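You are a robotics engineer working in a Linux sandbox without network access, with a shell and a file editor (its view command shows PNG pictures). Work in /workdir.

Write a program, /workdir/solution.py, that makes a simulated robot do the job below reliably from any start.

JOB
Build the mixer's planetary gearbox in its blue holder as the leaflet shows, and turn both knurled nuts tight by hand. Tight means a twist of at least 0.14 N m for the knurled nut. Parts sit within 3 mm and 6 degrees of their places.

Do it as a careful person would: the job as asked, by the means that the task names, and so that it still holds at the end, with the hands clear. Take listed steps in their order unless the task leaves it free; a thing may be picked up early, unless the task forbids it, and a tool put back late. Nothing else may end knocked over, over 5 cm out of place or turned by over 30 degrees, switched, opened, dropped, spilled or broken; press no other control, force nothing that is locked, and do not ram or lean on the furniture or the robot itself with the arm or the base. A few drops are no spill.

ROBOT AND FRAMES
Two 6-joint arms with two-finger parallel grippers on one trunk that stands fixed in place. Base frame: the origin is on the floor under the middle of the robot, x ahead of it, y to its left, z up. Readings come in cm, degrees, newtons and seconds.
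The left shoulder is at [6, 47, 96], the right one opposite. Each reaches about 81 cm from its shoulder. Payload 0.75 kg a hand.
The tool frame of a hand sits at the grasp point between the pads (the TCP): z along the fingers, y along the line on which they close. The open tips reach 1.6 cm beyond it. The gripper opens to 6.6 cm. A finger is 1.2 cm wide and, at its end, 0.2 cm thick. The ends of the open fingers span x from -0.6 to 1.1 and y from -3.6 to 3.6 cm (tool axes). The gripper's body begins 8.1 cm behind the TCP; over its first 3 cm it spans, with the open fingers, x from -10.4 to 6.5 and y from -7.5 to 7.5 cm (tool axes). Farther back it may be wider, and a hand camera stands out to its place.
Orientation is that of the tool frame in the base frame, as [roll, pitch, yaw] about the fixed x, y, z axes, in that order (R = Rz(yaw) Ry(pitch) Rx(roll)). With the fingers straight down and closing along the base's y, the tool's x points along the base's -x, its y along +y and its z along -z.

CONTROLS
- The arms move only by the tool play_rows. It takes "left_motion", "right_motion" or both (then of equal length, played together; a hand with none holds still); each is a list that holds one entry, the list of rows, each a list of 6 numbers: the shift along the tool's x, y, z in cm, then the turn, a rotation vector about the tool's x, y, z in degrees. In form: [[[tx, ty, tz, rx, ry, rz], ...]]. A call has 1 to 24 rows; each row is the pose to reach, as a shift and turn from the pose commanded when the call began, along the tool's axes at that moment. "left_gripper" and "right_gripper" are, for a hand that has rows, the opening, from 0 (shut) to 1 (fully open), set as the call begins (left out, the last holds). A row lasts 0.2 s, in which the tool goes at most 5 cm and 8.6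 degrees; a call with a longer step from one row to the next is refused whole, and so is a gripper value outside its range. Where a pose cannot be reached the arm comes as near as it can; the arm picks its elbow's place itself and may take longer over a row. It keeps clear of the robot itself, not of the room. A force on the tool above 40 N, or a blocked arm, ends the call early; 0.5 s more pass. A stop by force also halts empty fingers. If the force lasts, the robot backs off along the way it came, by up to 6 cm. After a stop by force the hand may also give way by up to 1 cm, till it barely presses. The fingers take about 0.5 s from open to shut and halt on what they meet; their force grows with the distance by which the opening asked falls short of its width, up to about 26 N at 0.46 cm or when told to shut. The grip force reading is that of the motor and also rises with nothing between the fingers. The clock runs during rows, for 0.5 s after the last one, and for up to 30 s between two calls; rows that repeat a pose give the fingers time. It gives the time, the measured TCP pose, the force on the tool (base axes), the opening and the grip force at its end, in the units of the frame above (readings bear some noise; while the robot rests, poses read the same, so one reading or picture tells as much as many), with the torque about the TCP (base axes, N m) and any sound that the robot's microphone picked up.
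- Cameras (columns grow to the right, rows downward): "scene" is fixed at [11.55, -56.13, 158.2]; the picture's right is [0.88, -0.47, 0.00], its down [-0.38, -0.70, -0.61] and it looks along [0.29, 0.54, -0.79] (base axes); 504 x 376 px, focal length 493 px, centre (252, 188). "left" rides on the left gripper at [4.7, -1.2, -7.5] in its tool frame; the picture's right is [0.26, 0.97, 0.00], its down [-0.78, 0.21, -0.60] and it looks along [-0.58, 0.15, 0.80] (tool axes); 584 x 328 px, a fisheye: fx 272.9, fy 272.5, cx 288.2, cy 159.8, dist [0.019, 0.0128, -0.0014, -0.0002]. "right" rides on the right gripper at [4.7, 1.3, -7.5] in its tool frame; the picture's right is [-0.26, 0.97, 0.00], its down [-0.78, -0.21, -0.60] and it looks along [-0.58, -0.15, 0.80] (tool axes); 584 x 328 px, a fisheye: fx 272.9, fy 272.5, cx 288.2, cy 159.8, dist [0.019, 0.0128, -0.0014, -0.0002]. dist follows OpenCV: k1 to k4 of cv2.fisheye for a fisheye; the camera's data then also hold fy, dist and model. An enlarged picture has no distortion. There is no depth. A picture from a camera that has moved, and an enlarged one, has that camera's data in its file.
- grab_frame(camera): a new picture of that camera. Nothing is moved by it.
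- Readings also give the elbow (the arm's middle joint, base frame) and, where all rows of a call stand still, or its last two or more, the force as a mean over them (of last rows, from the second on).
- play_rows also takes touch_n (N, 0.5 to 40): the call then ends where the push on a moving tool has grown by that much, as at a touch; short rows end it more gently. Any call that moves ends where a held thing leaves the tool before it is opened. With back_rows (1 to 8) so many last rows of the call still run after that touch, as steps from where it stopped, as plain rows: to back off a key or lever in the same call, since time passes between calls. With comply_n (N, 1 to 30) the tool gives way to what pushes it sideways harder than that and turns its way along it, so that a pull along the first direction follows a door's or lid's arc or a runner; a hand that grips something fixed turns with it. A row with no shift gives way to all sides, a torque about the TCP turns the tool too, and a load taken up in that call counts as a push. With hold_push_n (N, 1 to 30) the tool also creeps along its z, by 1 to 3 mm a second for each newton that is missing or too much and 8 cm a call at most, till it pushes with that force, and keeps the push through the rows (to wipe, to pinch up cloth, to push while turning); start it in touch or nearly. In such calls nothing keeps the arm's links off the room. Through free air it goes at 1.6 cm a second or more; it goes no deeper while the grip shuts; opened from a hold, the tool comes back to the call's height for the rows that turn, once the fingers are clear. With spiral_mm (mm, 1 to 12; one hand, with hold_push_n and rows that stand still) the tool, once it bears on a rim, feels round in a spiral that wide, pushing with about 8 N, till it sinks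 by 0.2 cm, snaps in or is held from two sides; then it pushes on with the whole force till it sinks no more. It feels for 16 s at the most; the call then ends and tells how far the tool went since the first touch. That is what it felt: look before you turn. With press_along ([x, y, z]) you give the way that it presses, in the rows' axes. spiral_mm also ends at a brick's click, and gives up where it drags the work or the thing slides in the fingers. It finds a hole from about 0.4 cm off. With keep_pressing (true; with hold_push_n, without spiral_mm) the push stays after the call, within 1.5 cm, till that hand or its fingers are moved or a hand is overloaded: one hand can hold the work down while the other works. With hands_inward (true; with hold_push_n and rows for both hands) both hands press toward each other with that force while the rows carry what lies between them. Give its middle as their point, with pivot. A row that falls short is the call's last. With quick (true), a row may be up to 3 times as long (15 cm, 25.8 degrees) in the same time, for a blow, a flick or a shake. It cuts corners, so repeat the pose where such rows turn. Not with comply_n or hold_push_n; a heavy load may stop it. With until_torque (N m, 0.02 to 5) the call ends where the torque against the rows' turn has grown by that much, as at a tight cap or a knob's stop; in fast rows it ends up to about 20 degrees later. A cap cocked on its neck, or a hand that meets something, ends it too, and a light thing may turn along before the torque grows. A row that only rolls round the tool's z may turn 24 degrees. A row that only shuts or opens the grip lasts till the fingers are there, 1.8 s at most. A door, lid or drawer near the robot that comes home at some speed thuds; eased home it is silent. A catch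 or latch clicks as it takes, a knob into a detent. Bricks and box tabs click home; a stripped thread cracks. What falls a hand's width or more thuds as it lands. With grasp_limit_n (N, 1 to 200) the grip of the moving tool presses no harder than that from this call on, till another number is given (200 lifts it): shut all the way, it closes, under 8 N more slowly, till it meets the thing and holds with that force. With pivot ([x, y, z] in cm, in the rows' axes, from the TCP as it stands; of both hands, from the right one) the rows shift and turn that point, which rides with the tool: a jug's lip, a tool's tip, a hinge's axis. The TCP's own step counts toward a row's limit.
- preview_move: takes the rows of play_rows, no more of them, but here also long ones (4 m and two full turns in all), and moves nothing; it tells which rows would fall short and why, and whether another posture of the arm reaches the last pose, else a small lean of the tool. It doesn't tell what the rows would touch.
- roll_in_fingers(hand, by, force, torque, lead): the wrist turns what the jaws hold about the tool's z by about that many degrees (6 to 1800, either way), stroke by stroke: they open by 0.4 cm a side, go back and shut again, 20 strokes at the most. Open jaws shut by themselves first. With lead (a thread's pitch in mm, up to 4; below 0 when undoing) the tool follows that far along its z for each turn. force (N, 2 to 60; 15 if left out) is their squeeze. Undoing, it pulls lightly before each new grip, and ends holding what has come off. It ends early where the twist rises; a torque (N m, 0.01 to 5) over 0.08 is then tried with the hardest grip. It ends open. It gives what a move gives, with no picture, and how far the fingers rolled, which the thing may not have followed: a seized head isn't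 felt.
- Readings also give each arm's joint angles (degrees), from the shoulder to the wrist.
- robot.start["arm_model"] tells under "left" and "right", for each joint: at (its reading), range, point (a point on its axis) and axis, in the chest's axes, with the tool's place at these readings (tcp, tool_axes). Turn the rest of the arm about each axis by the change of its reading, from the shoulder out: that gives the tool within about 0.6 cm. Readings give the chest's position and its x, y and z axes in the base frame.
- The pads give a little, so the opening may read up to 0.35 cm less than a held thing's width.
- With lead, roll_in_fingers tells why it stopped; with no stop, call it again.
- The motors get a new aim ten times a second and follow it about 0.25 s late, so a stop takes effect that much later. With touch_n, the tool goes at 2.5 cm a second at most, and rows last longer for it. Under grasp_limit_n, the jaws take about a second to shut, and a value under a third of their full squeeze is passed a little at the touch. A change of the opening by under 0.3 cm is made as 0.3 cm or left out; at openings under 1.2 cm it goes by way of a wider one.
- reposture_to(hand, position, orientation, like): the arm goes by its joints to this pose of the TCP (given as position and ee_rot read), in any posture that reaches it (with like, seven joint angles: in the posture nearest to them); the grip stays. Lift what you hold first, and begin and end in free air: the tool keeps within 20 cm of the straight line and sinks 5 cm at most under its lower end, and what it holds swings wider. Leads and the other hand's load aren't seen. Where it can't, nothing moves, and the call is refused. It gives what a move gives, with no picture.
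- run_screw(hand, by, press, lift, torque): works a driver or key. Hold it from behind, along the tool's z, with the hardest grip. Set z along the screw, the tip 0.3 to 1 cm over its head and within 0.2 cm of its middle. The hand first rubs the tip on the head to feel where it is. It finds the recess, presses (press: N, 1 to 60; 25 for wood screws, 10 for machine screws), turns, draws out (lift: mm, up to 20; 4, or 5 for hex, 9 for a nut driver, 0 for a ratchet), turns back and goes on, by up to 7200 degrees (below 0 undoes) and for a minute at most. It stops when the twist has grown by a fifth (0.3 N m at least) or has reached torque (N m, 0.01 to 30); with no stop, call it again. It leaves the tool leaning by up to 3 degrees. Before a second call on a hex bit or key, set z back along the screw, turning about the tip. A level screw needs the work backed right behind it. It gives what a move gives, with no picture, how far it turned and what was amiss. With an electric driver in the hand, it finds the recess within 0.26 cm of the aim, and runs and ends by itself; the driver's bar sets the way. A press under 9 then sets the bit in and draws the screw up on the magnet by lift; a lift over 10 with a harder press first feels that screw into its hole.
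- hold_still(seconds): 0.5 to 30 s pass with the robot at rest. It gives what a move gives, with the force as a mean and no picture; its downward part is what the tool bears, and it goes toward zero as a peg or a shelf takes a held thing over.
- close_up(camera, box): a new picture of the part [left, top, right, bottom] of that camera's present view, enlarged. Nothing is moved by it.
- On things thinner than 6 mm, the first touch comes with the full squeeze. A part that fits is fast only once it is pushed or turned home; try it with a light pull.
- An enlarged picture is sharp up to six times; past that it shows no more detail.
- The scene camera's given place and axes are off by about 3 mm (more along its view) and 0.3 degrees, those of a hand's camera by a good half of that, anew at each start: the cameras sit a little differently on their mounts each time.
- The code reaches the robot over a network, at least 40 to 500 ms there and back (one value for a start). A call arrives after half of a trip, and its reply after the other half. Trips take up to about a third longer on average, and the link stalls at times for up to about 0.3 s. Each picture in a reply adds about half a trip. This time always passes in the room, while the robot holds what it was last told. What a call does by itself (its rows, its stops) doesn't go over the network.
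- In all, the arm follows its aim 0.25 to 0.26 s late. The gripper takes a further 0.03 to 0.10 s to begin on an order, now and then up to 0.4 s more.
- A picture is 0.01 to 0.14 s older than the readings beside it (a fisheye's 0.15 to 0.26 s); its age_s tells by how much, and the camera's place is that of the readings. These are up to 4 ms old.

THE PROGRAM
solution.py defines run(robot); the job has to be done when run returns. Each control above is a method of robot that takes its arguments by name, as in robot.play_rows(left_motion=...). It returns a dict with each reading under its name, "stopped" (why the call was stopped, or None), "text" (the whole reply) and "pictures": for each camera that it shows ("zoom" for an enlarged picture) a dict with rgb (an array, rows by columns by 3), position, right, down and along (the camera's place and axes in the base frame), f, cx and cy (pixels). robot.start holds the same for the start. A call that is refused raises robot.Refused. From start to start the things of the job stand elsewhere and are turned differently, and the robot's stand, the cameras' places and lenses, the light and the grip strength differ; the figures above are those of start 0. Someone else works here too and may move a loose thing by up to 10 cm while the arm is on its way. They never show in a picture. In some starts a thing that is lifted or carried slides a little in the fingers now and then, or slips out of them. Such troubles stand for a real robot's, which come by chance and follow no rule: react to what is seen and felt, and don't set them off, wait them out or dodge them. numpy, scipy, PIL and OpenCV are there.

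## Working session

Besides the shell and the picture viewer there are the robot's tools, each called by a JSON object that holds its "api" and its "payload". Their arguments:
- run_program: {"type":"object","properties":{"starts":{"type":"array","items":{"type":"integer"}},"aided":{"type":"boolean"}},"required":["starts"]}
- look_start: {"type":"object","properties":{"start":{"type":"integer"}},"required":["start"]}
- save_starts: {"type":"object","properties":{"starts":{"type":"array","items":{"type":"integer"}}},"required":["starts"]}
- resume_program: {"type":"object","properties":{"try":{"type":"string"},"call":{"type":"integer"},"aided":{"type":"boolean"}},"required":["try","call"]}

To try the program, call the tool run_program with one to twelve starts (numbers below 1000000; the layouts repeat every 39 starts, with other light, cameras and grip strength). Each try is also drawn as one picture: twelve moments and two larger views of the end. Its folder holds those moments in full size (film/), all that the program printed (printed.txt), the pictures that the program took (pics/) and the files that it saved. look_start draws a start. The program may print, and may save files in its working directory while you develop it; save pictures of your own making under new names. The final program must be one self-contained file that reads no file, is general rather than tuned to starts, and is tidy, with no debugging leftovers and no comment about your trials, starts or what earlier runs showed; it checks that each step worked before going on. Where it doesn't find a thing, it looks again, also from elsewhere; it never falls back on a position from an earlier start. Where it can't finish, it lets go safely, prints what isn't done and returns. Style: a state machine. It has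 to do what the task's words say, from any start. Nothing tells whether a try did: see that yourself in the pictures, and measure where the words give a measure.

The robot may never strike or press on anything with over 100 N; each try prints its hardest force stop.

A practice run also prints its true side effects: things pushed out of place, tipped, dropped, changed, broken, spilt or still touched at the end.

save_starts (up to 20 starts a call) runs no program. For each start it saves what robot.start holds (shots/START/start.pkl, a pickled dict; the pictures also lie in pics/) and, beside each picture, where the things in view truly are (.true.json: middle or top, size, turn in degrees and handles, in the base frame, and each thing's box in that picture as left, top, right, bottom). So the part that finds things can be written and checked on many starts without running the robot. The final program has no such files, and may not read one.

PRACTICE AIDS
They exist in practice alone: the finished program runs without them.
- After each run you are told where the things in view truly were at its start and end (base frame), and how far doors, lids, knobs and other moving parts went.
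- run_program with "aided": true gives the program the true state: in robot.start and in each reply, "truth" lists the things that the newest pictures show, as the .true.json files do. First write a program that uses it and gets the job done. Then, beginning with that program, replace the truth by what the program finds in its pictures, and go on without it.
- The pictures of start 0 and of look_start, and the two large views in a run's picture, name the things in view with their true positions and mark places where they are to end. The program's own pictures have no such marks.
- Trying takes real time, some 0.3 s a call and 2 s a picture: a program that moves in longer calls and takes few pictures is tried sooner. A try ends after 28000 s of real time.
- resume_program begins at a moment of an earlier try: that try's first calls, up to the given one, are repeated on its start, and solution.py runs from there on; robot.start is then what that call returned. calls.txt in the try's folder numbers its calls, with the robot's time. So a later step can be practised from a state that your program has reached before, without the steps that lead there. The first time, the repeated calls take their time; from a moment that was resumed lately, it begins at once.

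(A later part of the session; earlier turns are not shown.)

```bash
cd /workdir; cat src/f_world.py
```

```text
# ----------------------------------------------------------------------------------------------
# What is known of the bench, and how the gripper gets at things on it.
# ----------------------------------------------------------------------------------------------

TRAVEL = BENCH + 13.5
DOWN = np.diag([-1.0, 1, -1])
WORK_AREA = ((-24, 24), (-43, 40))  # ahead of and to the left of the holder
CELL = 0.4


def leaflet_corners(foot, right, left):
    return [(foot + x, y, BENCH + z) for y in (right, left) for x, z in ((0, 0), (15, 27), (25, 0))]


@dataclass(eq=False)
class Thing:
    kind: Kind
    frame: np.ndarray
    fitted: bool = False

    @property
    def body(self):
        return self.kind.shape, self.frame

    @property
    def middle(self):
        return self.kind.middle(self.frame)

    def clashes(self, other):
        """Whether the two cannot both be there."""
        apart = length((self.middle - other.middle)[:2])
        if self.kind is other.kind:
            return apart < max(1.7, 0.7 * self.kind.width)
        alike = abs(self.kind.height - other.kind.height) < 2 or tipped(self.frame) or tipped(other.frame)
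        return apart < 1.2 and alike and BLOCK not in (self.kind, other.kind)


class World:
    def __init__(self, holder):
        self.holder = holder
        self.things = []
        ahead, across = (np.arange(*ends, CELL) for ends in WORK_AREA)
        self.cells = np.stack(np.broadcast_arrays(ahead[:, None], across, 0), -1) + holder[:3, 3]
        self.green = np.zeros(self.cells.shape[:2], bool)
        self.bench = self.green.copy()
        self.raise_walls()

    def note_bench(self, view):
        """Take in where a view shows the bare bench."""
        green = view.sample(view.project(self.cells), view.colours["green"].astype(np.float32)) > 0.9
        green[green] = view.sees(self.cells[green])
        self.green |= ndimage.binary_opening(green)
        if self.green.any():
            rim = cv2.convexHull(np.argwhere(self.green)[:, ::-1].astype(np.int32))
            self.bench = cv2.fillConvexPoly(self.green.astype(np.uint8), rim, 1) > 0
        self.raise_walls()

    def raise_walls(self):
        """Leaflets stand in a row behind the holder, except where the bench was seen to go on."""
        xs, ys = self.cells[:, 0, 0], self.cells[0, :, 1]
        ends = np.where(self.green, xs[:, None], 0).max(0)[np.abs(ys - self.holder[1, 3]) < 14]
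        foot = self.holder[0, 3] + np.clip(np.percentile(ends, 70) - self.holder[0, 3], 8.5, 11)
        gaps = self.green[(xs > foot + 2.5) & (xs < foot + 11)].sum(0) > 1
        edges = np.r_[-150, ys, 150]
        self.leaflets, self.foot = Shape(), foot
        for run, in ndimage.find_objects(ndimage.label(~np.r_[False, gaps, False])[0]):
            right, left = edges[run][[0, -1]]
            if left - right > 9:
                self.leaflets.hull(leaflet_corners(foot, right, left))
        self.walls = Shape().box((0, 150), (-150, 150), (0, BENCH)).box((-40, 18), (-70, 70), (0, 89))
        for side in ((-150, ys[0]), (ys[-1], 150)):
            self.walls.box((xs[0], 150), side, (0, BENCH + 7))
        self.walls.hulls += self.leaflets.hulls

    def on_bench(self, places):
        cells = np.round((places[..., :2] - self.cells[0, 0, :2]) / CELL).astype(int) + 1
        rows, columns = np.moveaxis(np.clip(cells, 0, np.array(self.bench.shape) + 1), -1, 0)
        return np.pad(self.bench, 1)[rows, columns]

    def gearbox(self):
        return [(HOLDER, self.holder)] + [thing.body for thing in self.things if thing.fitted]

    def loose(self):
        return [thing for thing in self.things if not thing.fitted and thing.kind is not BLOCK]

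    def in_holder(self, thing):
        return length((thing.middle - self.holder[:3, 3])[:2]) < 4.5 and thing.frame[2, 3] > BENCH + 0.7

    def hinders(self, thing, wanted):
        """Whether a loose thing stands on a wanted one, or stands tall beside the holder."""
        if length((thing.middle - self.holder[:3, 3])[:2]) < 8 and thing.kind.heights(thing.frame)[1] > BENCH + 2.6:
            return True
        return not tipped(thing.frame) and self.support(thing.kind, thing.frame[:3, 3])[0] in wanted

    def bodies(self, but=None):
        return [(HOLDER, self.holder)] + [thing.body for thing in self.things if thing is not but]

    def enter(self, thing):
        """Note a loose thing, in the place of whatever was believed to lie there."""
        self.things = [other for other in self.things if other.fitted or not thing.clashes(other)] + [thing]

    def support(self, kind, place):
        """What a part that stands over this place rests on, if not the bench, and at what height."""
        for thing in self.things:
            x, y, _ = carry(inverse(thing.frame), place)
            if thing.kind is BLOCK and abs(x) < 2.3 and abs(y) < 9.6:
                return thing, BENCH + (2.0 if kind is BLACK_CARRIER else BLOCK.height)
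            if (thing.kind.reversible and not thing.fitted and kind.height > 2.5 and kind is not BLOCK
                    and math.hypot(x, y) < thing.kind.width / 2 + 0.1):
                return thing, thing.frame[2, 3] + thing.kind.height
        x, y, _ = carry(inverse(self.holder), place)
        return None, BENCH + 0.6 * (abs(x) < 4.3 and abs(y) < 5.6)

    def drop(self, kind, frame):
        """How far a part in this pose is above the bench, the holder's plate or the block."""
        skin = carry(frame, kind.shape.skin)
        floor = np.full(len(skin), BENCH)
        blocks = [(thing.frame, (2.3, 9.6), BLOCK.height) for thing in self.things if thing.kind is BLOCK]
        for base, half, height in [(self.holder, (4.2, 5.5), 0.6), *blocks]:
            over = (np.abs(carry(inverse(base), skin)[:, :2]) < np.array(half) - 0.2).all(1)
            floor[over & (height < 1 or over.mean() > 0.5)] = BENCH + height
        return (skin[:, 2] - floor).min()

    def obstacles(self, place, but=None):
        """Points on everything that stands round a place."""
        points = np.vstack([carry(frame, shape.skin) for shape, frame in self.bodies(but)])
        away = length(points[:, :2] - place[:2])
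        return points[(away < 22) & (points[:, 2] > place[2] - 2.5)]

    def clearance(self, tool, opening, points):
        """The gripper's room, less an allowance that grows with the distance from its tips."""
        hand = fingers(round(opening, 1))
        corners = np.vstack(hand.corners + PALM.corners)
        reach = length(corners - PINCH)
        corners = carry(tool, corners)
        room = (self.walls.distance(corners) - 0.07 * reach)[reach > opening / 2 + 2].min()
        local = carry(inverse(tool), points[points[:, 2] > corners[:, 2].min() - 0.03])
        allowance = 0.04 * np.maximum(1.6 - local[:, 2], 0)
        for shape, near in ((hand, (np.abs(local[:, 0]) < 4.2) & (local[:, 2] < 2.6)),
                            (PALM, local[:, 2] < -5.5)):
            near &= np.abs(local[:, 1]) < 8.5
            room = (shape.distance(local[near]) - allowance[near]).min(initial=room)
        return room


def grasp(kind, lean, yaw):
    """The tool's pose in the frame of a part that it holds. The fingers lean about the line on
    which they close: with the camera below them for a positive lean, else with it above."""
    rotation = about_z(yaw) @ about_y(-lean) @ DOWN
    to_corner = np.clip(lean / 75, -0.2, 0.2)
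    height = kind.grip + 0.5 * math.cos(lean * RAD) + (0.5 - abs(to_corner)) * abs(math.sin(lean * RAD))
    return pose(UP * height - rotation @ (PINCH + (to_corner, 0, 0)), rotation)


def tool_for(kind, frame, lean, yaw):
    """The tool's pose that holds a part in this pose, with the fingertips clear of what it lies on."""
    tool = (frame if kind.eared else unspun(frame)) @ grasp(kind, lean, yaw)
    if tipped(frame):
        return shifted(tool, UP * max(0, kind.heights(frame)[0] + 0.12 - carry(tool, TIP_CORNERS)[:, 2].min()))
    return tool


def squared(grip, kind):
    """Where the shutting pads bring a part that stands so in the tool's frame."""
    pinch = carry(grip, UP * (kind.grip + 0.3))
    tilt = np.cross(grip[:3, 2], grip[:3, 2] * (1, 0, 1)) / RAD
    return nudge(np.r_[0, -pinch[1], 0, tilt], pinch) @ grip


def stances(world, arm, thing, frame, opening, rise, leans=range(-50, 51, 5)):
    """The cost of each lean and yaw at which the arm can hold a part in this pose."""
    kind, costs = thing.kind, {}
    points = world.obstacles(carry(frame, UP * kind.grip), thing)
    if kind.eared:
        ears = length(kind.shape.skin[:, :2]) > kind.width / 2 + 0.15
        points = np.vstack([points, carry(frame, kind.shape.skin[ears])])
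    for lean, yaw in itertools.product(leans, range(0, 360, 180 if tipped(frame) else 10)):
        tool = tool_for(kind, frame, lean, yaw)
        strain = max(arm.strain(tool), arm.strain(shifted(tool, UP * rise)))
        if strain < 1:
            room = min(world.clearance(tool, width, points)
                       for width in {opening, kind.width if kind.eared else opening})
            if room > 0.03:
                costs[lean, yaw] = 2 * strain ** 2 + 12 * max(0, 0.6 - room) ** 2 + awkward(lean_of(tool))
    return costs


def lean_of(tool):
    return math.atan2(-tool[2, 0], -tool[2, 2]) / RAD


def awkward(lean):
    """The camera sees best from straight above, and the fingers hold best when upright."""
    return (((lean + 26) / 40) ** 2 + (lean / 32) ** 2) / 2


@dataclass
class Plan:
    arm: Arm
    thing: Thing
    goal: np.ndarray
    lean: float
    pick_yaw: float
    place_yaw: float
    cost: float = 0.0
    fits: bool = False  # whether the part goes into the gearbox, or is only set aside

    def likeness(self, other):
        turns = wrap(np.array([self.pick_yaw - other.pick_yaw, self.place_yaw - other.place_yaw]))
        return (self.arm is other.arm) * np.exp(-((self.lean - other.lean) / 15) ** 2 - (turns / 40) ** 2).sum()


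def cheapest(plans):
    return min(filter(None, plans), key=lambda plan: plan.cost, default=None)


def plan_transfer(world, arms, thing, goal, rise, failed, held=None):
    """The easiest way, unlike the failed ones, to take a part, unless it is held, to the goal."""
    kind, plans = thing.kind, []
    for arm in arms:
        if held:
            picks = {(held.lean, held.pick_yaw): 0}
        else:
            steepest = 70 if tipped(thing.frame) else 50
            picks = stances(world, arm, thing, thing.frame, open_for(kind), 5, range(-steepest, steepest + 1, 5))
        places = stances(world, arm, thing, goal, kind.width + 0.5, rise, sorted({lean for lean, _ in picks}))
        for (lean, pick_yaw), (same, place_yaw) in itertools.product(picks, places):
            if lean == same and not (kind.eared and (pick_yaw - place_yaw) % 180):
                plan = Plan(arm, thing, goal, lean, pick_yaw, place_yaw)
                plan.cost = picks[lean, pick_yaw] + places[lean, place_yaw] + sum(map(plan.likeness, failed))
                plans.append(plan)
    return cheapest(plans)


def roomy_places(world, thing):
    """Places on the bench, the best first, where a part has room round it."""
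    free = world.bench.copy()
    free[world.cells[..., 0] > world.foot - 6] = False
    for shape, frame in world.bodies(thing):
        cells = np.round((carry(frame, shape.skin)[:, :2] - world.cells[0, 0, :2]) / CELL).astype(int)
        free[tuple(np.clip(cells, 0, np.array(free.shape) - 1).T)] = False
    room = ndimage.distance_transform_edt(np.pad(free, 1))[1:-1, 1:-1] * CELL - thing.kind.size / 2
    away = length((world.cells - world.holder[:3, 3])[..., :2])
    merit = np.where((room > 1.5) & (away > 11), np.minimum(room, 5) - away / 15, -np.inf)
    while merit.max() > -np.inf:
        place = world.cells[np.unravel_index(merit.argmax(), merit.shape)]
        merit[length(world.cells - place) < 6] = -np.inf
        yield place


def plan_aside(world, arms, thing, failed, held=None):
    """A way to bring a part to a roomy place on the bench: upright, else leaning so that it falls
    upright, else as it lies."""
    turns = [about_z(yaw) for yaw in ((0, 45, 90, 135) if thing.kind.eared else (0,))]
    rounds = [turns]
    if tipped(thing.frame) or held and abs(held.lean) > 30:
        tilt = 30 if thing.kind.reversible else thing.kind.lying[0] if thing.kind.lying else 0
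        rounds.append([about_z(yaw) @ about_y(tilt) for yaw in range(0, 360, 45)])
    for turns, place in itertools.product(rounds, list(itertools.islice(roomy_places(world, thing), 8))):
        goals = [pose(place - UP * thing.kind.heights(pose(rotation=turned))[0], turned) for turned in turns]
        if plan := cheapest(plan_transfer(world, arms, thing, goal, 5, failed, held) for goal in goals):
            return plan
    return None


@dataclass
class Stroke:
    """The clockwise way of the fingers round a nut."""

    arm: Arm
    lean: float
    first: float
    span: float
    depth: float  # how much lower than to carry it they grip
    opening: float  # on the way back
    cost: float
    drift: np.ndarray = field(default_factory=lambda: np.zeros(3))  # of the arm's readings, by its end

    def tool(self, nut, share=0.0, height=0.0):
        tool = tool_for(NUT, nut, self.lean, self.first - share * self.span)
        return shifted(tool, UP * (height - self.depth) + share * self.drift)

    def play(self, nut, start, end):
        self.arm.glide(self.arm.through(self.tool(nut, share) for share in np.linspace(start, end, 16)[1:]))


def plan_stroke(world, arms, nut, seat, spans, depth, opening, failed):
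    """The longest easy stroke round a nut. A deep grip holds best with the fingers upright."""
    strokes = []
    for arm in arms:
        costs = stances(world, arm, nut, shifted(seat, -UP * depth), opening, 3)
        for (lean, first), span in itertools.product(costs, spans):
            worst = max(costs.get((lean, yaw % 360), np.inf) for yaw in range(first - span, first + 1, 10))
            if worst < np.inf:
                tried = sum(other.arm is arm and abs(other.lean - lean) < 12 for other in failed)
                cost = 300 / span + worst + tried + depth * (lean / 10) ** 2
                strokes.append(Stroke(arm, lean, first, span, depth, opening, cost))
    if not strokes:
        raise Trouble("there is no room to turn the nut")
    return cheapest(strokes)


def open_for(kind):
    return min(kind.width + 1.6, FULL_OPENING)


def lifted(arm, angles, level):
    """Raise the arm at its shoulder till the whole gripper is above a level."""
    angles = angles.copy()
    for _ in range(3):
        points = carry(arm.tool_at(angles), HAND_CORNERS)
        lowest = points[points[:, 2].argmin()]
        angles[SHOULDER] -= max(0, level - lowest[2]) / length((lowest - arm.chain.shoulder)[:2]) / RAD
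    return angles


def drawn_back(arm, angles, foot):
    """Draw the arm back till the whole gripper is before the row of leaflets."""
    tool = arm.tool_at(angles)
    x, _, z = carry(tool, HAND_CORNERS).T
    depth = (x - foot - (z - BENCH) * 15 / 27)[z < BENCH + 31].max(initial=-9) + 4
    back = arm.angles_for(shifted(tool, (-depth, 0, 0))) if depth > 0 else None
    return angles if back is None else back


def travel(arm, target, foot, hang=0.0, **options):
    """Go over everything on the bench, and before the leaflets, to a pose."""
    start, (end,) = arm.angles, arm.through([target])
    count = int(np.abs(end - start).max() / 5) + 2
    over = [lifted(arm, angles, TRAVEL + hang) for angles in np.linspace(start, end, count)]
    path = [start, over[0], *(drawn_back(arm, angles, foot) for angles in over), over[-1], end]
    arm.glide([angles for pair in itertools.pairwise(path) for angles in np.linspace(*pair, 4)[1:]], **options)


def viewpoint(arm, point, lean, yaw, distance):
    """The tool's pose from which its camera sees a point just ahead of the fingertips."""
    rotation = about_z(yaw) @ about_y(-lean) @ DOWN
    eye = arm.mount[:3, 3]
    return pose(point - rotation @ (eye + unit(np.array([1.0, 0, 1.6]) - eye) * distance), rotation)


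def bearing(arm, point):
    way = point - arm.chain.shoulder
    return math.atan2(way[1], way[0]) / RAD


def find_viewpoint(world, arm, point, distance, lean, turned):
    """The viewpoint nearest to the wished lean and turn from the arm's own line, or None."""
    choices = sorted(itertools.product(range(-50, 51, 5), range(-90, 91, 10)),
                     key=lambda choice: math.hypot(choice[0] - lean, (choice[1] - turned) / 2))
    points = world.obstacles(point)
    for lean, turned in choices:
        tool = viewpoint(arm, point, lean, bearing(arm, point) + turned + 180 * (lean < 0), distance)
        if arm.strain(tool) < 0.7 and world.clearance(tool, FULL_OPENING, points) > 2.5:
            return tool
    return None
```

```bash
cd /workdir; cat src/g_see.py src/g_sort.py
```

```text
# ----------------------------------------------------------------------------------------------
# Finding the holder, and learning from it how the arms and cameras lie off their readings.
# ----------------------------------------------------------------------------------------------


class SceneCamera:
    def __init__(self, robot):
        self.robot = robot
        self.lens = View(robot.start["pictures"]["scene"])

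    def look_wide(self):
        return View(self.robot.grab_frame(camera="scene")["pictures"]["scene"])

    def look(self, point, radius):
        box = self.lens.box_round(point, radius)
        return View(self.robot.close_up(camera="scene", box=box)["pictures"]["zoom"])


def blobs(mask, least):
    count, labels, stats, middles = cv2.connectedComponentsWithStats(mask.astype(np.uint8))
    return [(labels == k, middles[k]) for k in range(1, count) if stats[k, 4] >= least]


def holder_guesses(view):
    """Places on the bench where something blue of about the holder's size lies."""
    guesses = []
    for mask, middle in blobs(view.colours["blue"], 40):
        place = view.on_level(middle, BENCH + 1.5)
        if 15 < mask.sum() / view.scale(place) ** 2 < 200 and abs(place[1]) < 30 and place[0] < 66:
            guesses.append(pose([*place[:2], BENCH]))
    return guesses


def fit_holder(view, frame, spread, search):
    first = fit([view], [(HOLDER, frame)], frame[:3, 3], spread, search=search, reach=0.6, grain=0.12)
    frame = first.motion @ frame
    second = fit([view], [(HOLDER, frame)], frame[:3, 3], spread, reach=0.25)
    second.motion = second.motion @ first.motion
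    return second


def seek_holder(camera, tilt):
    """The holder's pose as seen by a camera whose own tilt is known so well, or None."""
    for guess in holder_guesses(camera.look_wide()):
        view = camera.look(guess[:3, 3] + 2 * UP, 9)
        found = fit_holder(view, guess, spread_of([3, 3, tilt], [tilt, tilt, 2 + tilt]), 5)
        if found.match > 0.55:
            return pose([*(found.motion @ guess)[:2, 3], BENCH], yaw=yaw_of(found.motion))
    return None


def solve_offsets(arms, sights, seen):
    """Joint offsets of the arms, and the holder's pose, from sights of it: each the arm, its
    angles and the holder's pose in its camera's frame."""
    def holder_of(values):
        return pose(seen[:3, 3] + values[:3], yaw=yaw_of(seen) + values[3])

    def misses(values):
        offsets = dict(zip(arms, values[4:].reshape(-1, 6)))
        found = [values[:4] / (0.5, 0.5, 0.05, 0.4), values[4:] / 3]
        for arm, angles, holder in sights:
            believed = arm.chain.forward(angles + offsets[arm]) @ arm.mount @ holder
            found.append(gap(believed, holder_of(values)) / np.repeat([0.2, 0.4], 3))
        return np.concatenate(found)

    values = least_squares(misses, np.zeros(4 + 6 * len(arms)), loss="soft_l1").x
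    for arm, offsets in zip(arms, values[4:].reshape(-1, 6)):
        arm.offsets = offsets
    return holder_of(values)


def fit_fingers(views):
    """Where the open fingers are in views that are placed in the tool's frame."""
    def tried(share):
        start = pose(share * (views[0].eye - PINCH))
        found = fit(views, [(fingers(FULL_OPENING), start)], np.zeros(3), spread_of(0.25, 0.01),
                    search=0.6, reach=0.25)
        return found.match, found.motion @ start

    return best(map(tried, np.linspace(-0.06, 0.06, 5)))


def follow_turn(view, group, others, angles, doubt, reach):
    """Find how far a group of fitted parts has turned about its axis, trying from these angles."""
    pivot, spread = group[0].frame[:3, 3], spread_of([0.03, 0.03, 0.002], [0.01, 0.01, doubt])

    def tried(angle):
        start = nudge(np.r_[0, 0, 0, 0, 0, angle], pivot)
        bodies = [(thing.kind.shape, start @ thing.frame) for thing in group]
        found = fit([view], bodies, pivot, spread, others, reach=reach)
        return (found.match - 0.25) * found.count - 6 * (angle != 0), found.motion @ start

    match, motion = best(map(tried, angles))
    note("turned", group[0].kind.name, match, gap(motion @ group[0].frame, group[0].frame))
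    for thing in group:
        thing.frame = motion @ thing.frame


def follow_gearbox(world, view, built, held):
    """The gearbox has some play in its holder, and the carrier on top turns freely with its planets."""
    follow_turn(view, built, [*held, (HOLDER, world.holder, 0)], (0, -3, 3), 1, 0.15)
    for carrier, covered in ((2, 7), (8, 13)):
        if carrier < len(built) <= covered:
            group = [thing for thing in built[carrier:] if not thing.kind.eared]
            others = held + [(*thing.body, 0.02) for thing in built if thing not in group]
            follow_turn(view, group, others, range(-40, 41, 8), 3, 0.12)


def resting_spread(kind, frame, shift, rise):
    """How far off a part may be that lies about so on something."""
    spread = spread_of([shift, shift, rise], [2.5, 2.5, 4] if tipped(frame) else 0.4)
    spread[3:, 3:] += 16 * bool(kind.period) * np.outer(frame[:3, 2], frame[:3, 2])
    return spread


def best(tries):
    return max(tries, key=lambda entry: entry[0])


def refine(views, kind, frame, spread, others=(), search=0.0, reach=0.2):
    found = fit(views, [(kind.shape, frame)], kind.middle(frame), spread, others, search, reach, 0.05)
    return found.match, found.motion @ frame


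def fit_part(view, kind, frame, spread, others=(), search=0.0):
    """A part's best match and pose near a frame. Its teeth and its close-lying rims are easily
    taken one for another, so the fit starts from several turns and distances."""
    _, frame = best(refine([view], kind, frame @ pose(yaw=angle), spread, others, search)
                    for angle in kind.phases)
    to_eye = view.eye - carry(frame, UP * kind.height)
    return best(refine([view], kind, shifted(frame, share * to_eye), spread, others, reach=0.06)
                for share in (-0.025, 0, 0.025))


def fit_slid(view, kind, frame, tool):
    """The best match and pose of a part that may have slid and tilted between the pads."""
    pinch, spread = carry(tool, PINCH), spread_of(0.25, 3)
    return best(refine([view], kind, nudge(np.r_[-UP * sunk, tool[:3, 1] * tilt], pinch) @ frame, spread, search=0.7)
                for sunk, tilt in itertools.product((-0.4, 0, 0.4, 0.8), (0, -7, 7, -15, 15)))


def fit_caught(views, kind, seat, entry, others):
    """The best match and pose of a part that may be caught anywhere on the way to its seat."""
    tilts = [np.zeros(3), *(heading(np.arange(6) * 60.0) * 12)]
    starts = [shifted(nudge(np.r_[0, 0, 0, tilt], kind.middle(seat)) @ seat, UP * height)
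              for tilt in tilts for height in np.arange(0, entry + 0.7, 0.4)]
    _, frame = best(refine(views, kind, start, spread_of(0.4, 4), others, 1.5) for start in starts)
    return best(refine(views, kind, frame @ pose(yaw=angle), spread_of(0.2, 3), others) for angle in kind.phases)
# ----------------------------------------------------------------------------------------------
# Telling what lies on the bench.
# ----------------------------------------------------------------------------------------------


def unexplained(world, view, known, grow, thinnest):
    """Patches of the view's grid, largest first, that show neither the bench nor a known thing."""
    pixels, places = view.grid
    shows = {name: mask[pixels[..., 1], pixels[..., 0]] for name, mask in view.colours.items()}
    mask = ~shows["green"] & ~shows["blue"] & world.on_bench(places)
    mask[mask] = view.sees(places[mask], [(world.leaflets, np.eye(4), 0.3),
                                          *((shape, frame, 0.2) for shape, frame, _ in view.blockers)])
    for thing in known:
        if thing.kind is BLOCK:
            mask &= ~(view.covered_by(*thing.body, 0.7) & shows["bronze"])
        else:
            mask &= ~view.covered_by(*thing.body, grow)
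    area = (view.scale(view.on_level(view.size / 2, BENCH)) / pixels[0, 1, 0]) ** 2
    width = 2 * int(thinnest * area ** 0.5 / 2) + 1
    mask = cv2.morphologyEx(mask.astype(np.uint8), cv2.MORPH_OPEN, np.ones((width, width)))
    return sorted((patch for patch, _ in blobs(mask, 0.3 * area)), key=np.sum, reverse=True)


def on_same_ray(view, kind, frame, level, shift=0):
    """The frame moved till the part's middle is on this level and appears shifted by so many pixels."""
    middle = kind.middle(frame)
    return shifted(frame, view.on_level(view.project(middle) + shift, level) - middle)


def rested(world, view, kind, frame):
    """The pose that looks the same in the view and rests on what lies under it."""
    if tipped(frame):
        for _ in range(2):
            frame = on_same_ray(view, kind, frame, kind.middle(frame)[2] - world.drop(kind, frame))
        return frame
    for level in BENCH + np.array([2.72, 2.0, 1.2, 0.9, 0.7, 0.6, 0]):
        place = view.on_level(view.project(kind.middle(frame)), level + kind.height / 2)
        if world.support(kind, place)[1] > level - 0.05:
            break
    return pose([*place[:2], level], yaw=yaw_of(frame))


def search_for(world, view, kind, tilt, place, reach, others):
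    """Where near a place the edges of a kind with this tilt lie best on the view's, and how well."""
    def laid(angle):
        frame = pose(rotation=about_z(angle) @ about_y(tilt))
        return shifted(frame, np.r_[(place - kind.middle(frame))[:2], BENCH - kind.heights(frame)[0]])

    def tried(frame, reach):
        shift, score = view.best_shift([(kind.shape, frame)], reach, others)
        return score, on_same_ray(view, kind, frame, kind.middle(frame)[2], shift)

    turns = np.arange(3) * kind.period / 3 if kind.period else [0]
    _, frame = best(tried(laid(angle), reach) for angle in (range(0, 360, 10) if tilt else turns))
    frame = rested(world, view, kind, frame)
    if kind.period > 30:
        turns = np.arange(0, kind.period, 5 if kind.eared else 10)
    score, frame = best(tried(frame @ pose(yaw=angle), 0.25 if kind.period > 30 else 0.6) for angle in turns)
    return score, rested(world, view, kind, frame)


def weigh(view, kind, frame, others):
    """Fit a part near a frame. Returns the length of edge that speaks for it, its match and pose."""
    match, frame = fit_part(view, kind, frame, resting_spread(kind, frame, 0.3, 0.3), others)
    if (match < 0.5 + 0.05 * tipped(frame) or view.sees(carry(frame, kind.shape.skin)).mean() < 0.75
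            or kind.colour not in view.colours_of(kind.shape, frame, others)):
        return 0.0, match, frame
    edges = len(view.edges([(kind.shape, frame)], others)[0]) * kind.shape.spacing
    return (match - 0.45) * math.sqrt(edges), match, frame


def identify(world, view, patch, others, missed):
    """The part that best explains a patch of the view, or None. Missed kinds may have tipped over."""
    pixels = view.grid[0][patch]
    span = 2 * cv2.minEnclosingCircle(view.grid[1][patch][:, :2].astype(np.float32))[1]

    def tried(kind, tilt):
        shown = view.colours[kind.colour][pixels[:, 1], pixels[:, 0]] if kind.colour != "steel" else [1]
        if span > 0.7 * (kind.size if tilt else kind.width) and np.mean(shown) > 0.03:
            place = view.on_level(pixels.mean(0), BENCH + (1 if tilt else min(kind.grip + 0.5, kind.height)))
            reach = min(4, abs(span - kind.width) / 2 + 1)
            score, frame = search_for(world, view, kind, tilt, place, reach, others)
            if score > 0.2:
                return *weigh(view, kind, frame, others), kind
        return 0, 0, None, kind

    tries = [tried(kind, 0) for kind in PARTS]
    if best(tries)[1] < 0.65 or not best(tries)[0]:
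        tries += [tried(kind, tilt) for kind in missed for tilt in kind.lying]
    note("  ident", "%.1f" % span, *("%s:%.0f/%.2f/%.2f" % (t[3].name, tilt_of(t[2]), t[1], t[0]) for t in sorted(tries, key=lambda t: (-t[0], -t[1]))[:3] if t[1]))
    evidence, _, frame, kind = best(tries)
    return Thing(kind, frame) if evidence else None


def find_block(world, view):
    pixels, places = view.grid
    wood = view.colours["bronze"] & world.on_bench(places)
    wood[wood] = view.sees(places[wood], [(world.leaflets, np.eye(4), 0.3)])
    for patch, _ in blobs(ndimage.binary_opening(wood, iterations=3), 1500):
        top = view.on_level(pixels[patch], BENCH + BLOCK.height)[:, :2].astype(np.float32)
        middle, (first, second), angle = cv2.minAreaRect(top)
        frame = pose([*middle, BENCH], yaw=angle + 90 * (first > second))
        found = fit([view], [(BLOCK.shape, frame)], frame[:3, 3], spread_of([3, 3, 0.01], [0.01, 0.01, 3]),
                    search=6, reach=0.8, grain=0.15)
        note("block", found.match, found.count, max(first, second))
        if max(first, second) > 6 and found.match > 0.5 and found.count > 110:
            world.enter(Thing(BLOCK, found.motion @ frame))


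def vanished(view, thing):
    """Whether a view shows bare bench where a loose thing was."""
    covered = view.covered_by(*thing.body)
    return view.sees(thing.middle[None])[0] and covered.any() and view.colours["green"][covered].mean() > 0.9


def take_stock(world, view, missed):
    """Bring the world's loose things up to date with an enlarged view. Returns those seen in it."""
    known = [thing for thing in world.things if thing.fitted or thing.kind is BLOCK]
    seen, failed = [], np.zeros(view.grid[1].shape[:2], bool)
    for _ in range(10):
        patches = [patch for patch in unexplained(world, view, known + seen, 0.12, 0.2) if not failed[patch].all()]
        if not patches:
            break
        others = [(*body, 0.05) for body in world.gearbox()] + [
            (thing.kind.shape, shifted(thing.frame, 1.5 * unit(view.eye - thing.middle)), 0.12)
            for thing in seen if thing.kind.height > 2.5]
        thing = identify(world, view, patches[0], others, missed)
        if thing is None or any(length(thing.middle - other.middle) < 1 for other in seen):
            failed |= patches[0]
        else:
            seen.append(thing)
            world.enter(Thing(thing.kind, rested(world, view, thing.kind, thing.frame)))
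    for thing in seen:
        world.enter(Thing(thing.kind, rested(world, view, thing.kind, thing.frame)))
    return seen
```

```bash
cd /workdir; sed -n 1,330p src/h_job.py
```

```text
# ----------------------------------------------------------------------------------------------
# The job.
# ----------------------------------------------------------------------------------------------


@dataclass
class Step:
    kind: Kind
    host: int | None  # the step whose part carries this one
    place: tuple  # in the host's frame
    entry: float  # the height over its seat at which it first meets the gearbox
    release: float  # the height at which the fingers have to let go


STEPS = [
    Step(HOUSING, None, (0, 0, 2.4), 1.2, 0),
    Step(LARGE_BEARING, 0, (0, 0, 1.7), 0.9, 0.5),
    Step(OUTPUT_CARRIER, 0, (0, 0, -1.6), 4.2, 0.3),
    *(Step(STEEL_PLANET, 2, (*at, 4.85), 1.15, 0.7) for at in pin_places(4)),
    Step(TALL_RING, 0, (0, 0, 2.6), 4.9, 0),
    Step(BLACK_CARRIER, 2, (0, 0, 4.9), 1.15, 0.2),
    *(Step(BRONZE_PLANET, 8, (*at, 1.77), 0.83, 0.3) for at in pin_places(3)),
    Step(SHORT_RING, 0, (0, 0, 4.6), 2.9, 0),
    Step(PINION, 8, (0, 0, 1.77), 0.9, 0),
    Step(COVER, 0, (0, 0, 6.0), 2.85, 0),
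    Step(SMALL_BEARING, 14, (0, 0, 0.88), 1.95, 0.55),
    *(Step(NUT, 0, (*at, 6.8), 0.72, 0.5) for at in STUDS),
]
PITCH = 0.08
RUN_DOWN = 2100  # how far a nut turns before it nears its seat
TIGHT = 0.14  # N m
STATIONS = [(5, -15), (9, -30), (-10, -30), (-11, -11), (-11, 9), (4, 8), (9, 29), (-9, 27)]
STANDS = [(28, 25, 0), (22, 30, 35), (22, 30, -35), (22, 5, 0), (21, -20, 30), (19, -35, 20), (19, -30, -25)]
PATIENCE = 8  # setbacks in one step


class State(enum.Enum):
    (FIND_HOLDER, CALIBRATE, SURVEY, SEARCH, CHOOSE, PICK, INSERT, SET_DOWN, CHECK, SCREW, TIGHTEN,
     NEXT_STEP, RECOVER, GIVE_UP, FINISH, END) = range(16)


class Job:
    """A state machine: each state is the method of its name, and returns the next state."""

    def __init__(self, robot):
        self.robot = robot
        self.arms = [Arm(robot, name) for name in ("left", "right")]
        self.scene = SceneCamera(robot)
        self.world = None
        self.arm = None  # the one at work; the other is parked
        self.plan = None
        self.grip = None  # the held part's pose in the tool's frame
        self.built = []
        self.stroke = None
        self.turned = 0  # by how much the step's nut has been turned
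        self.failed = []  # the step's plans that did not work
        self.failed_strokes = []
        self.setbacks = 0
        self.last_seen = None  # where a part went missing
        self.doubts = []
        self.state = self.interrupted = State.FIND_HOLDER

    def run(self):
        while self.state is not State.END:
            try:
                self.state = getattr(self, self.state.name.lower())()
            except (Trouble, self.robot.Refused) as trouble:
                print(f"{self.state.name.lower()}: {trouble}")
                self.setbacks += 1
                if self.state is State.FINISH:
                    self.state = State.END
                elif self.state is State.GIVE_UP:
                    self.state = State.FINISH
                elif self.world is None or self.setbacks > PATIENCE + 2:
                    self.state = State.GIVE_UP
                elif self.state is not State.RECOVER:
                    self.interrupted, self.state = self.state, State.RECOVER

    @property
    def step(self):
        return STEPS[len(self.built)]

    @property
    def seat(self):
        base = self.world.holder if self.step.host is None else self.built[self.step.host].frame
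        return pose(carry(base, self.step.place), yaw=yaw_of(base))

    @property
    def rest(self):
        """Where the step's part should now be, once it is let go."""
        left = max(0, self.step.release - PITCH * self.turned / 360) if self.step.kind is NUT else 0
        return shifted(self.seat, UP * left)

    def lacking(self):
        needed = collections.Counter(step.kind for step in STEPS)
        return needed - collections.Counter(thing.kind for thing in self.world.things)

    # Moving about ------------------------------------------------------------------------------

    def go(self, arm, target):
        """Travel with what the arm holds, or else with open fingers."""
        if self.arm not in (None, arm):
            self.park(self.arm)
        self.arm, arm.correction = arm, np.eye(4)
        if self.grip is None:
            arm.asked = FULL_OPENING
            travel(arm, target, self.world.foot, **{arm.name + "_gripper": 1.0})
        else:
            travel(arm, target, self.world.foot, self.plan.thing.kind.grip + 0.5)

    def park(self, arm):
        arm.correction = np.eye(4)
        travel(arm, pose(arm.chain.shoulder + (24, 0, 8), DOWN), self.world.foot if self.world else 99)

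    # Getting to know the bench -----------------------------------------------------------------

    def find_holder(self):
        holder = seek_holder(self.scene, 0.01)
        for arm in self.arms:
            self.park(arm)
        if holder is None:
            holder = seek_holder(self.scene, 0.01)
        for arm in self.arms:
            if holder is None:
                travel(arm, pose((32, arm.chain.shoulder[1] / 5, BENCH + 28), about_y(-45) @ DOWN), 99)
                holder = seek_holder(arm, 3)
                self.park(arm)
        if holder is None:
            raise Trouble("the blue holder is not to be seen")
        self.world = World(holder)
        return State.CALIBRATE

    def calibrate(self):
        """Look at the holder from several stands with each arm, and at the arm's own fingers."""
        world, seen, sights = self.world, self.world.holder, []
        for arm in self.arms:
            glimpses, before = [], len(sights)
            for distance, lean, turned in STANDS:
                target = find_viewpoint(world, arm, world.holder[:3, 3] + 2 * UP, distance, lean, turned)
                if target is None:
                    continue
                self.go(arm, target)
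                doubt = 1 if len(sights) > before else 2.2
                view = arm.look(world.holder[:3, 3] + 2 * UP, 5 + 4 * doubt)
                found = fit_holder(view, world.holder, spread_of(doubt, 2 * doubt), 2.6 * doubt)
                if found.match > 0.55:
                    sights.append((arm, arm.angles, inverse(view.frame) @ found.motion @ world.holder))
                    world.holder = solve_offsets(self.arms, sights, seen)
                if not glimpses or (len(glimpses) == 1 and lean < -25):
                    glimpses.append(arm.look_at_fingers())
            if len(sights) < before + 3:
                raise Trouble(f"the {arm.name} camera does not make out the holder")
            match, motion = fit_fingers(glimpses)
            note("fingers", match, motion[:3, 3], len(sights))
            if match > 0.5:
                arm.mount = inverse(motion) @ arm.mount
            world.holder = solve_offsets(self.arms, sights, seen)
            note(arm.offsets, world.holder[:3, 3], yaw_of(world.holder))
        self.world = World(world.holder)
        return State.SURVEY

    def look_round(self, point, fresh, lean=-20, turned=0, missed=()):
        """Look at the bench round a point, and closely at whatever is not among the fresh things."""
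        world = self.world
        arm = self.arms[int(point[1] < world.holder[1, 3] / 2)]
        target = find_viewpoint(world, arm, point, 30, lean, turned)
        if target is None:
            return
        self.go(arm, target)
        wide = arm.look_wide()
        world.note_bench(wide)
        world.things = [thing for thing in world.things if thing.fitted or not vanished(wide, thing)]
        find_block(world, wide)
        tried = length(wide.grid[1] - point) > 13
        for _ in range(16):
            known = [thing for thing in world.things if thing.fitted or thing.kind is BLOCK] + fresh
            patches = [patch for patch in unexplained(world, wide, known, 0.7, 0.6) if tried[patch].mean() < 0.6]
            if not patches:
                break
            places = wide.on_level(wide.grid[0][patches[0]], BENCH + 1)
            middle = (places.min(0) + places.max(0)) / 2
            radius = np.clip(length(places - middle).max() + 2, 5, 9)
            fresh += take_stock(world, arm.look(middle, radius), missed)
            tried |= patches[0] | (length(wide.grid[1] - middle) < 3)

    def survey(self):
        fresh = []
        for ahead, left in STATIONS:
            self.look_round(self.world.holder[:3, 3] + (ahead, left, 0), fresh)
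        return State.SEARCH

    def search(self):
        """Look again for what is lacking: first where it was last, then everywhere from other sides."""
        points = [self.world.holder[:3, 3] + (ahead, left, 0) for ahead, left in [(0, 0), *STATIONS]]
        if self.last_seen is not None:
            points = sorted([self.last_seen, *points], key=lambda point: length(point - self.last_seen))
        for lean, turned in ((-20, 0), (0, 35), (-30, -35)):
            fresh = []
            for point in points:
                if not self.lacking():
                    return State.CHOOSE
                note("lacking", [kind.name for kind in self.lacking()])
                self.look_round(point, fresh, lean, turned, self.lacking())
        if any(thing.kind is self.step.kind for thing in self.world.loose()):
            return State.CHOOSE
        print(f"The {self.step.kind.name} is not to be found.")
        return State.GIVE_UP

    # Choosing what to move ---------------------------------------------------------------------

    def choose(self):
        """Plan to fit the step's part, or first to set aside what is in the way."""
        world, step = self.world, self.step
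        wanted = [thing for thing in world.loose() if thing.kind is step.kind]
        wanted = [thing for thing in wanted if world.in_holder(thing)] or wanted
        if not wanted:
            return State.SEARCH
        for thing in world.loose():
            if thing not in wanted and world.hinders(thing, wanted) and self.plan_aside(thing):
                return State.PICK
        goal = shifted(self.seat, UP * step.release)
        self.plan = cheapest(plan_transfer(world, self.arms, thing, goal, step.entry + 3, self.failed)
                             for thing in wanted)
        if self.plan:
            self.plan.fits = True
            return State.PICK
        near = sorted(world.loose(), key=lambda thing: length(thing.middle - wanted[0].middle))
        if self.setbacks < PATIENCE and any(map(self.plan_aside, near[:3])):
            self.setbacks += 1
            return State.PICK
        world.things = [thing for thing in world.things if thing not in wanted]
        raise Trouble(f"there is no way to bring the {step.kind.name} to its place")

    def plan_aside(self, thing):
        self.plan = plan_aside(self.world, self.arms, thing, self.failed)
        return self.plan

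    def next_step(self):
        self.plan.thing.fitted = True
        self.built.append(self.plan.thing)
        self.plan, self.failed, self.failed_strokes, self.setbacks, self.turned = None, [], [], 0, 0
        return State.FINISH if len(self.built) == len(STEPS) else State.CHOOSE

    # Taking a part -----------------------------------------------------------------------------

    def locate(self, search):
        """Look at the loose part; correct where it lies and how the arm stands to the bench."""
        arm, thing, kind = self.arm, self.plan.thing, self.plan.thing.kind
        view = arm.look(thing.middle, kind.size * 0.6 + search + 0.6)
        others = [(*body, 0.05) for body in self.world.bodies(thing)]
        spread = resting_spread(kind, thing.frame, search, 0.4)
        match, frame = fit_part(view, kind, thing.frame, spread, others, search)
        note("locate", kind.name, match, gap(frame, thing.frame))
        if match < 0.45 or kind.colour not in view.colours_of(kind.shape, frame, others):
            raise Trouble(f"the {kind.name} is not where it was")
        level = frame if tipped(frame) else tilted_to(frame, tilt_of(thing.frame), kind.middle(frame))
        sunk = kind.heights(thing.frame)[0] - kind.heights(level)[0]
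        # A picture tells the distance of a small part less surely than the arm knows its height.
        ray = unit(kind.middle(frame) - view.eye) * np.clip((3.3 / kind.width) ** 2, 0.5, 2.5)
        along = ray * ray[2] * sunk / (1 + ray[2] ** 2)
        thing.frame = shifted(level, np.r_[along[:2], sunk])
        arm.correct(shifted(frame, along) @ inverse(thing.frame), view)

    def pick(self):
        plan = self.plan
        arm, thing, kind = plan.arm, plan.thing, plan.thing.kind
        note("==", kind.name, arm.name, plan.lean, plan.pick_yaw, plan.place_yaw, plan.cost, "" if plan.fits else "ASIDE", thing.middle, tilt_of(thing.frame))

        def target(height=0.0):
            return shifted(tool_for(kind, thing.frame, plan.lean, plan.pick_yaw), UP * height)

        tool = target()
        above = kind.heights(thing.frame)[1] - carry(tool, TIP_CORNERS)[:, 2].min() + 2.5
        back = -unit(tool[:3, 2] * (1, 1, 0)) * above * max(0, math.tan(lean_of(tool) * RAD) - 0.2)
        self.go(arm, shifted(target(above), back))
        self.locate(1.7)
        arm.grip(open_for(kind))
        near = min(1.2, above - 2)
        arm.glide(arm.line(arm.tool, target(above - 1.7)) + arm.line(target(above - 1.7), target(near)), 0.5)
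        self.locate(0.4)
        arm.settle(target(0.5), within=0.12)
        arm.settle(target(0.06), within=0.1, under=0.1)
        arm.grip(0, 12)
        arm.grip(0)
        note("opening", arm.opening, arm.miss(target(), PINCH))
        if not arm.holds(kind):
            raise Trouble(f"the fingers did not shut on the {kind.name}")
        self.grip = squared(inverse(arm.tool) @ thing.frame, kind)
        arm.rise(5, 0.5)
        self.check_grip(self.look_at_held())
        return State.INSERT if plan.fits else State.SET_DOWN

    def look_at_held(self):
        kind = self.plan.thing.kind
        return self.arm.look(kind.middle(self.arm.tool @ self.grip), kind.size * 0.55 + 0.8)

    def follow_grip(self, view):
        """Follow the part in the fingers: by a little, or by more if it has clearly slid."""
        arm, thing, kind = self.arm, self.plan.thing, self.plan.thing.kind
        held = arm.tool @ self.grip
        spread = spread_of([0.1, 0.1, 0.03], 0.2)
        spread[3:, 3:] += 9 * bool(kind.period) * np.outer(held[:3, 2], held[:3, 2])
        match, frame = refine([view], kind, held, spread, reach=0.15)
        slid = refine([view], kind, held, spread_of(0.3, [4, 4, 6]), search=0.7)
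        if max(match, slid[0]) < 0.55 or slid[0] > match + 0.08:
            slid = best([slid, fit_slid(view, kind, held, arm.tool)])
        note("grip", match, gap(frame, held), *(("SLID", slid[0], gap(slid[1], held)) if slid[0] > match + 0.08 else ()))
        if slid[0] > match + 0.08:
            match, frame = slid
        if match > 0.4:
            thing.frame, self.grip = frame, inverse(arm.tool) @ frame
        return match > 0.4

    def check_grip(self, view):
        if not (self.arm.holds(self.plan.thing.kind) and self.follow_grip(view)):
            raise Trouble(f"the {self.plan.thing.kind.name} is not in the fingers as it should be")

    # Putting it in -----------------------------------------------------------------------------

    def sight_gearbox(self, height, search=0.0):
        """Look at the gearbox; correct how the arm stands to it, and how far its carrier has turned."""
        arm, world, thing = self.arm, self.world, self.plan.thing
        point = self.seat[:3, 3] + UP * height
        view = arm.look(point, 5.5)

        def in_front():
            frame = thing.frame if self.grip is None else arm.tool @ self.grip
            return [] if thing.fitted else [(thing.kind.shape, frame, 0.08)]

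        found = fit([view], world.gearbox(), point, spread_of(0.4, 0.7), in_front(), search, 0.25)
```

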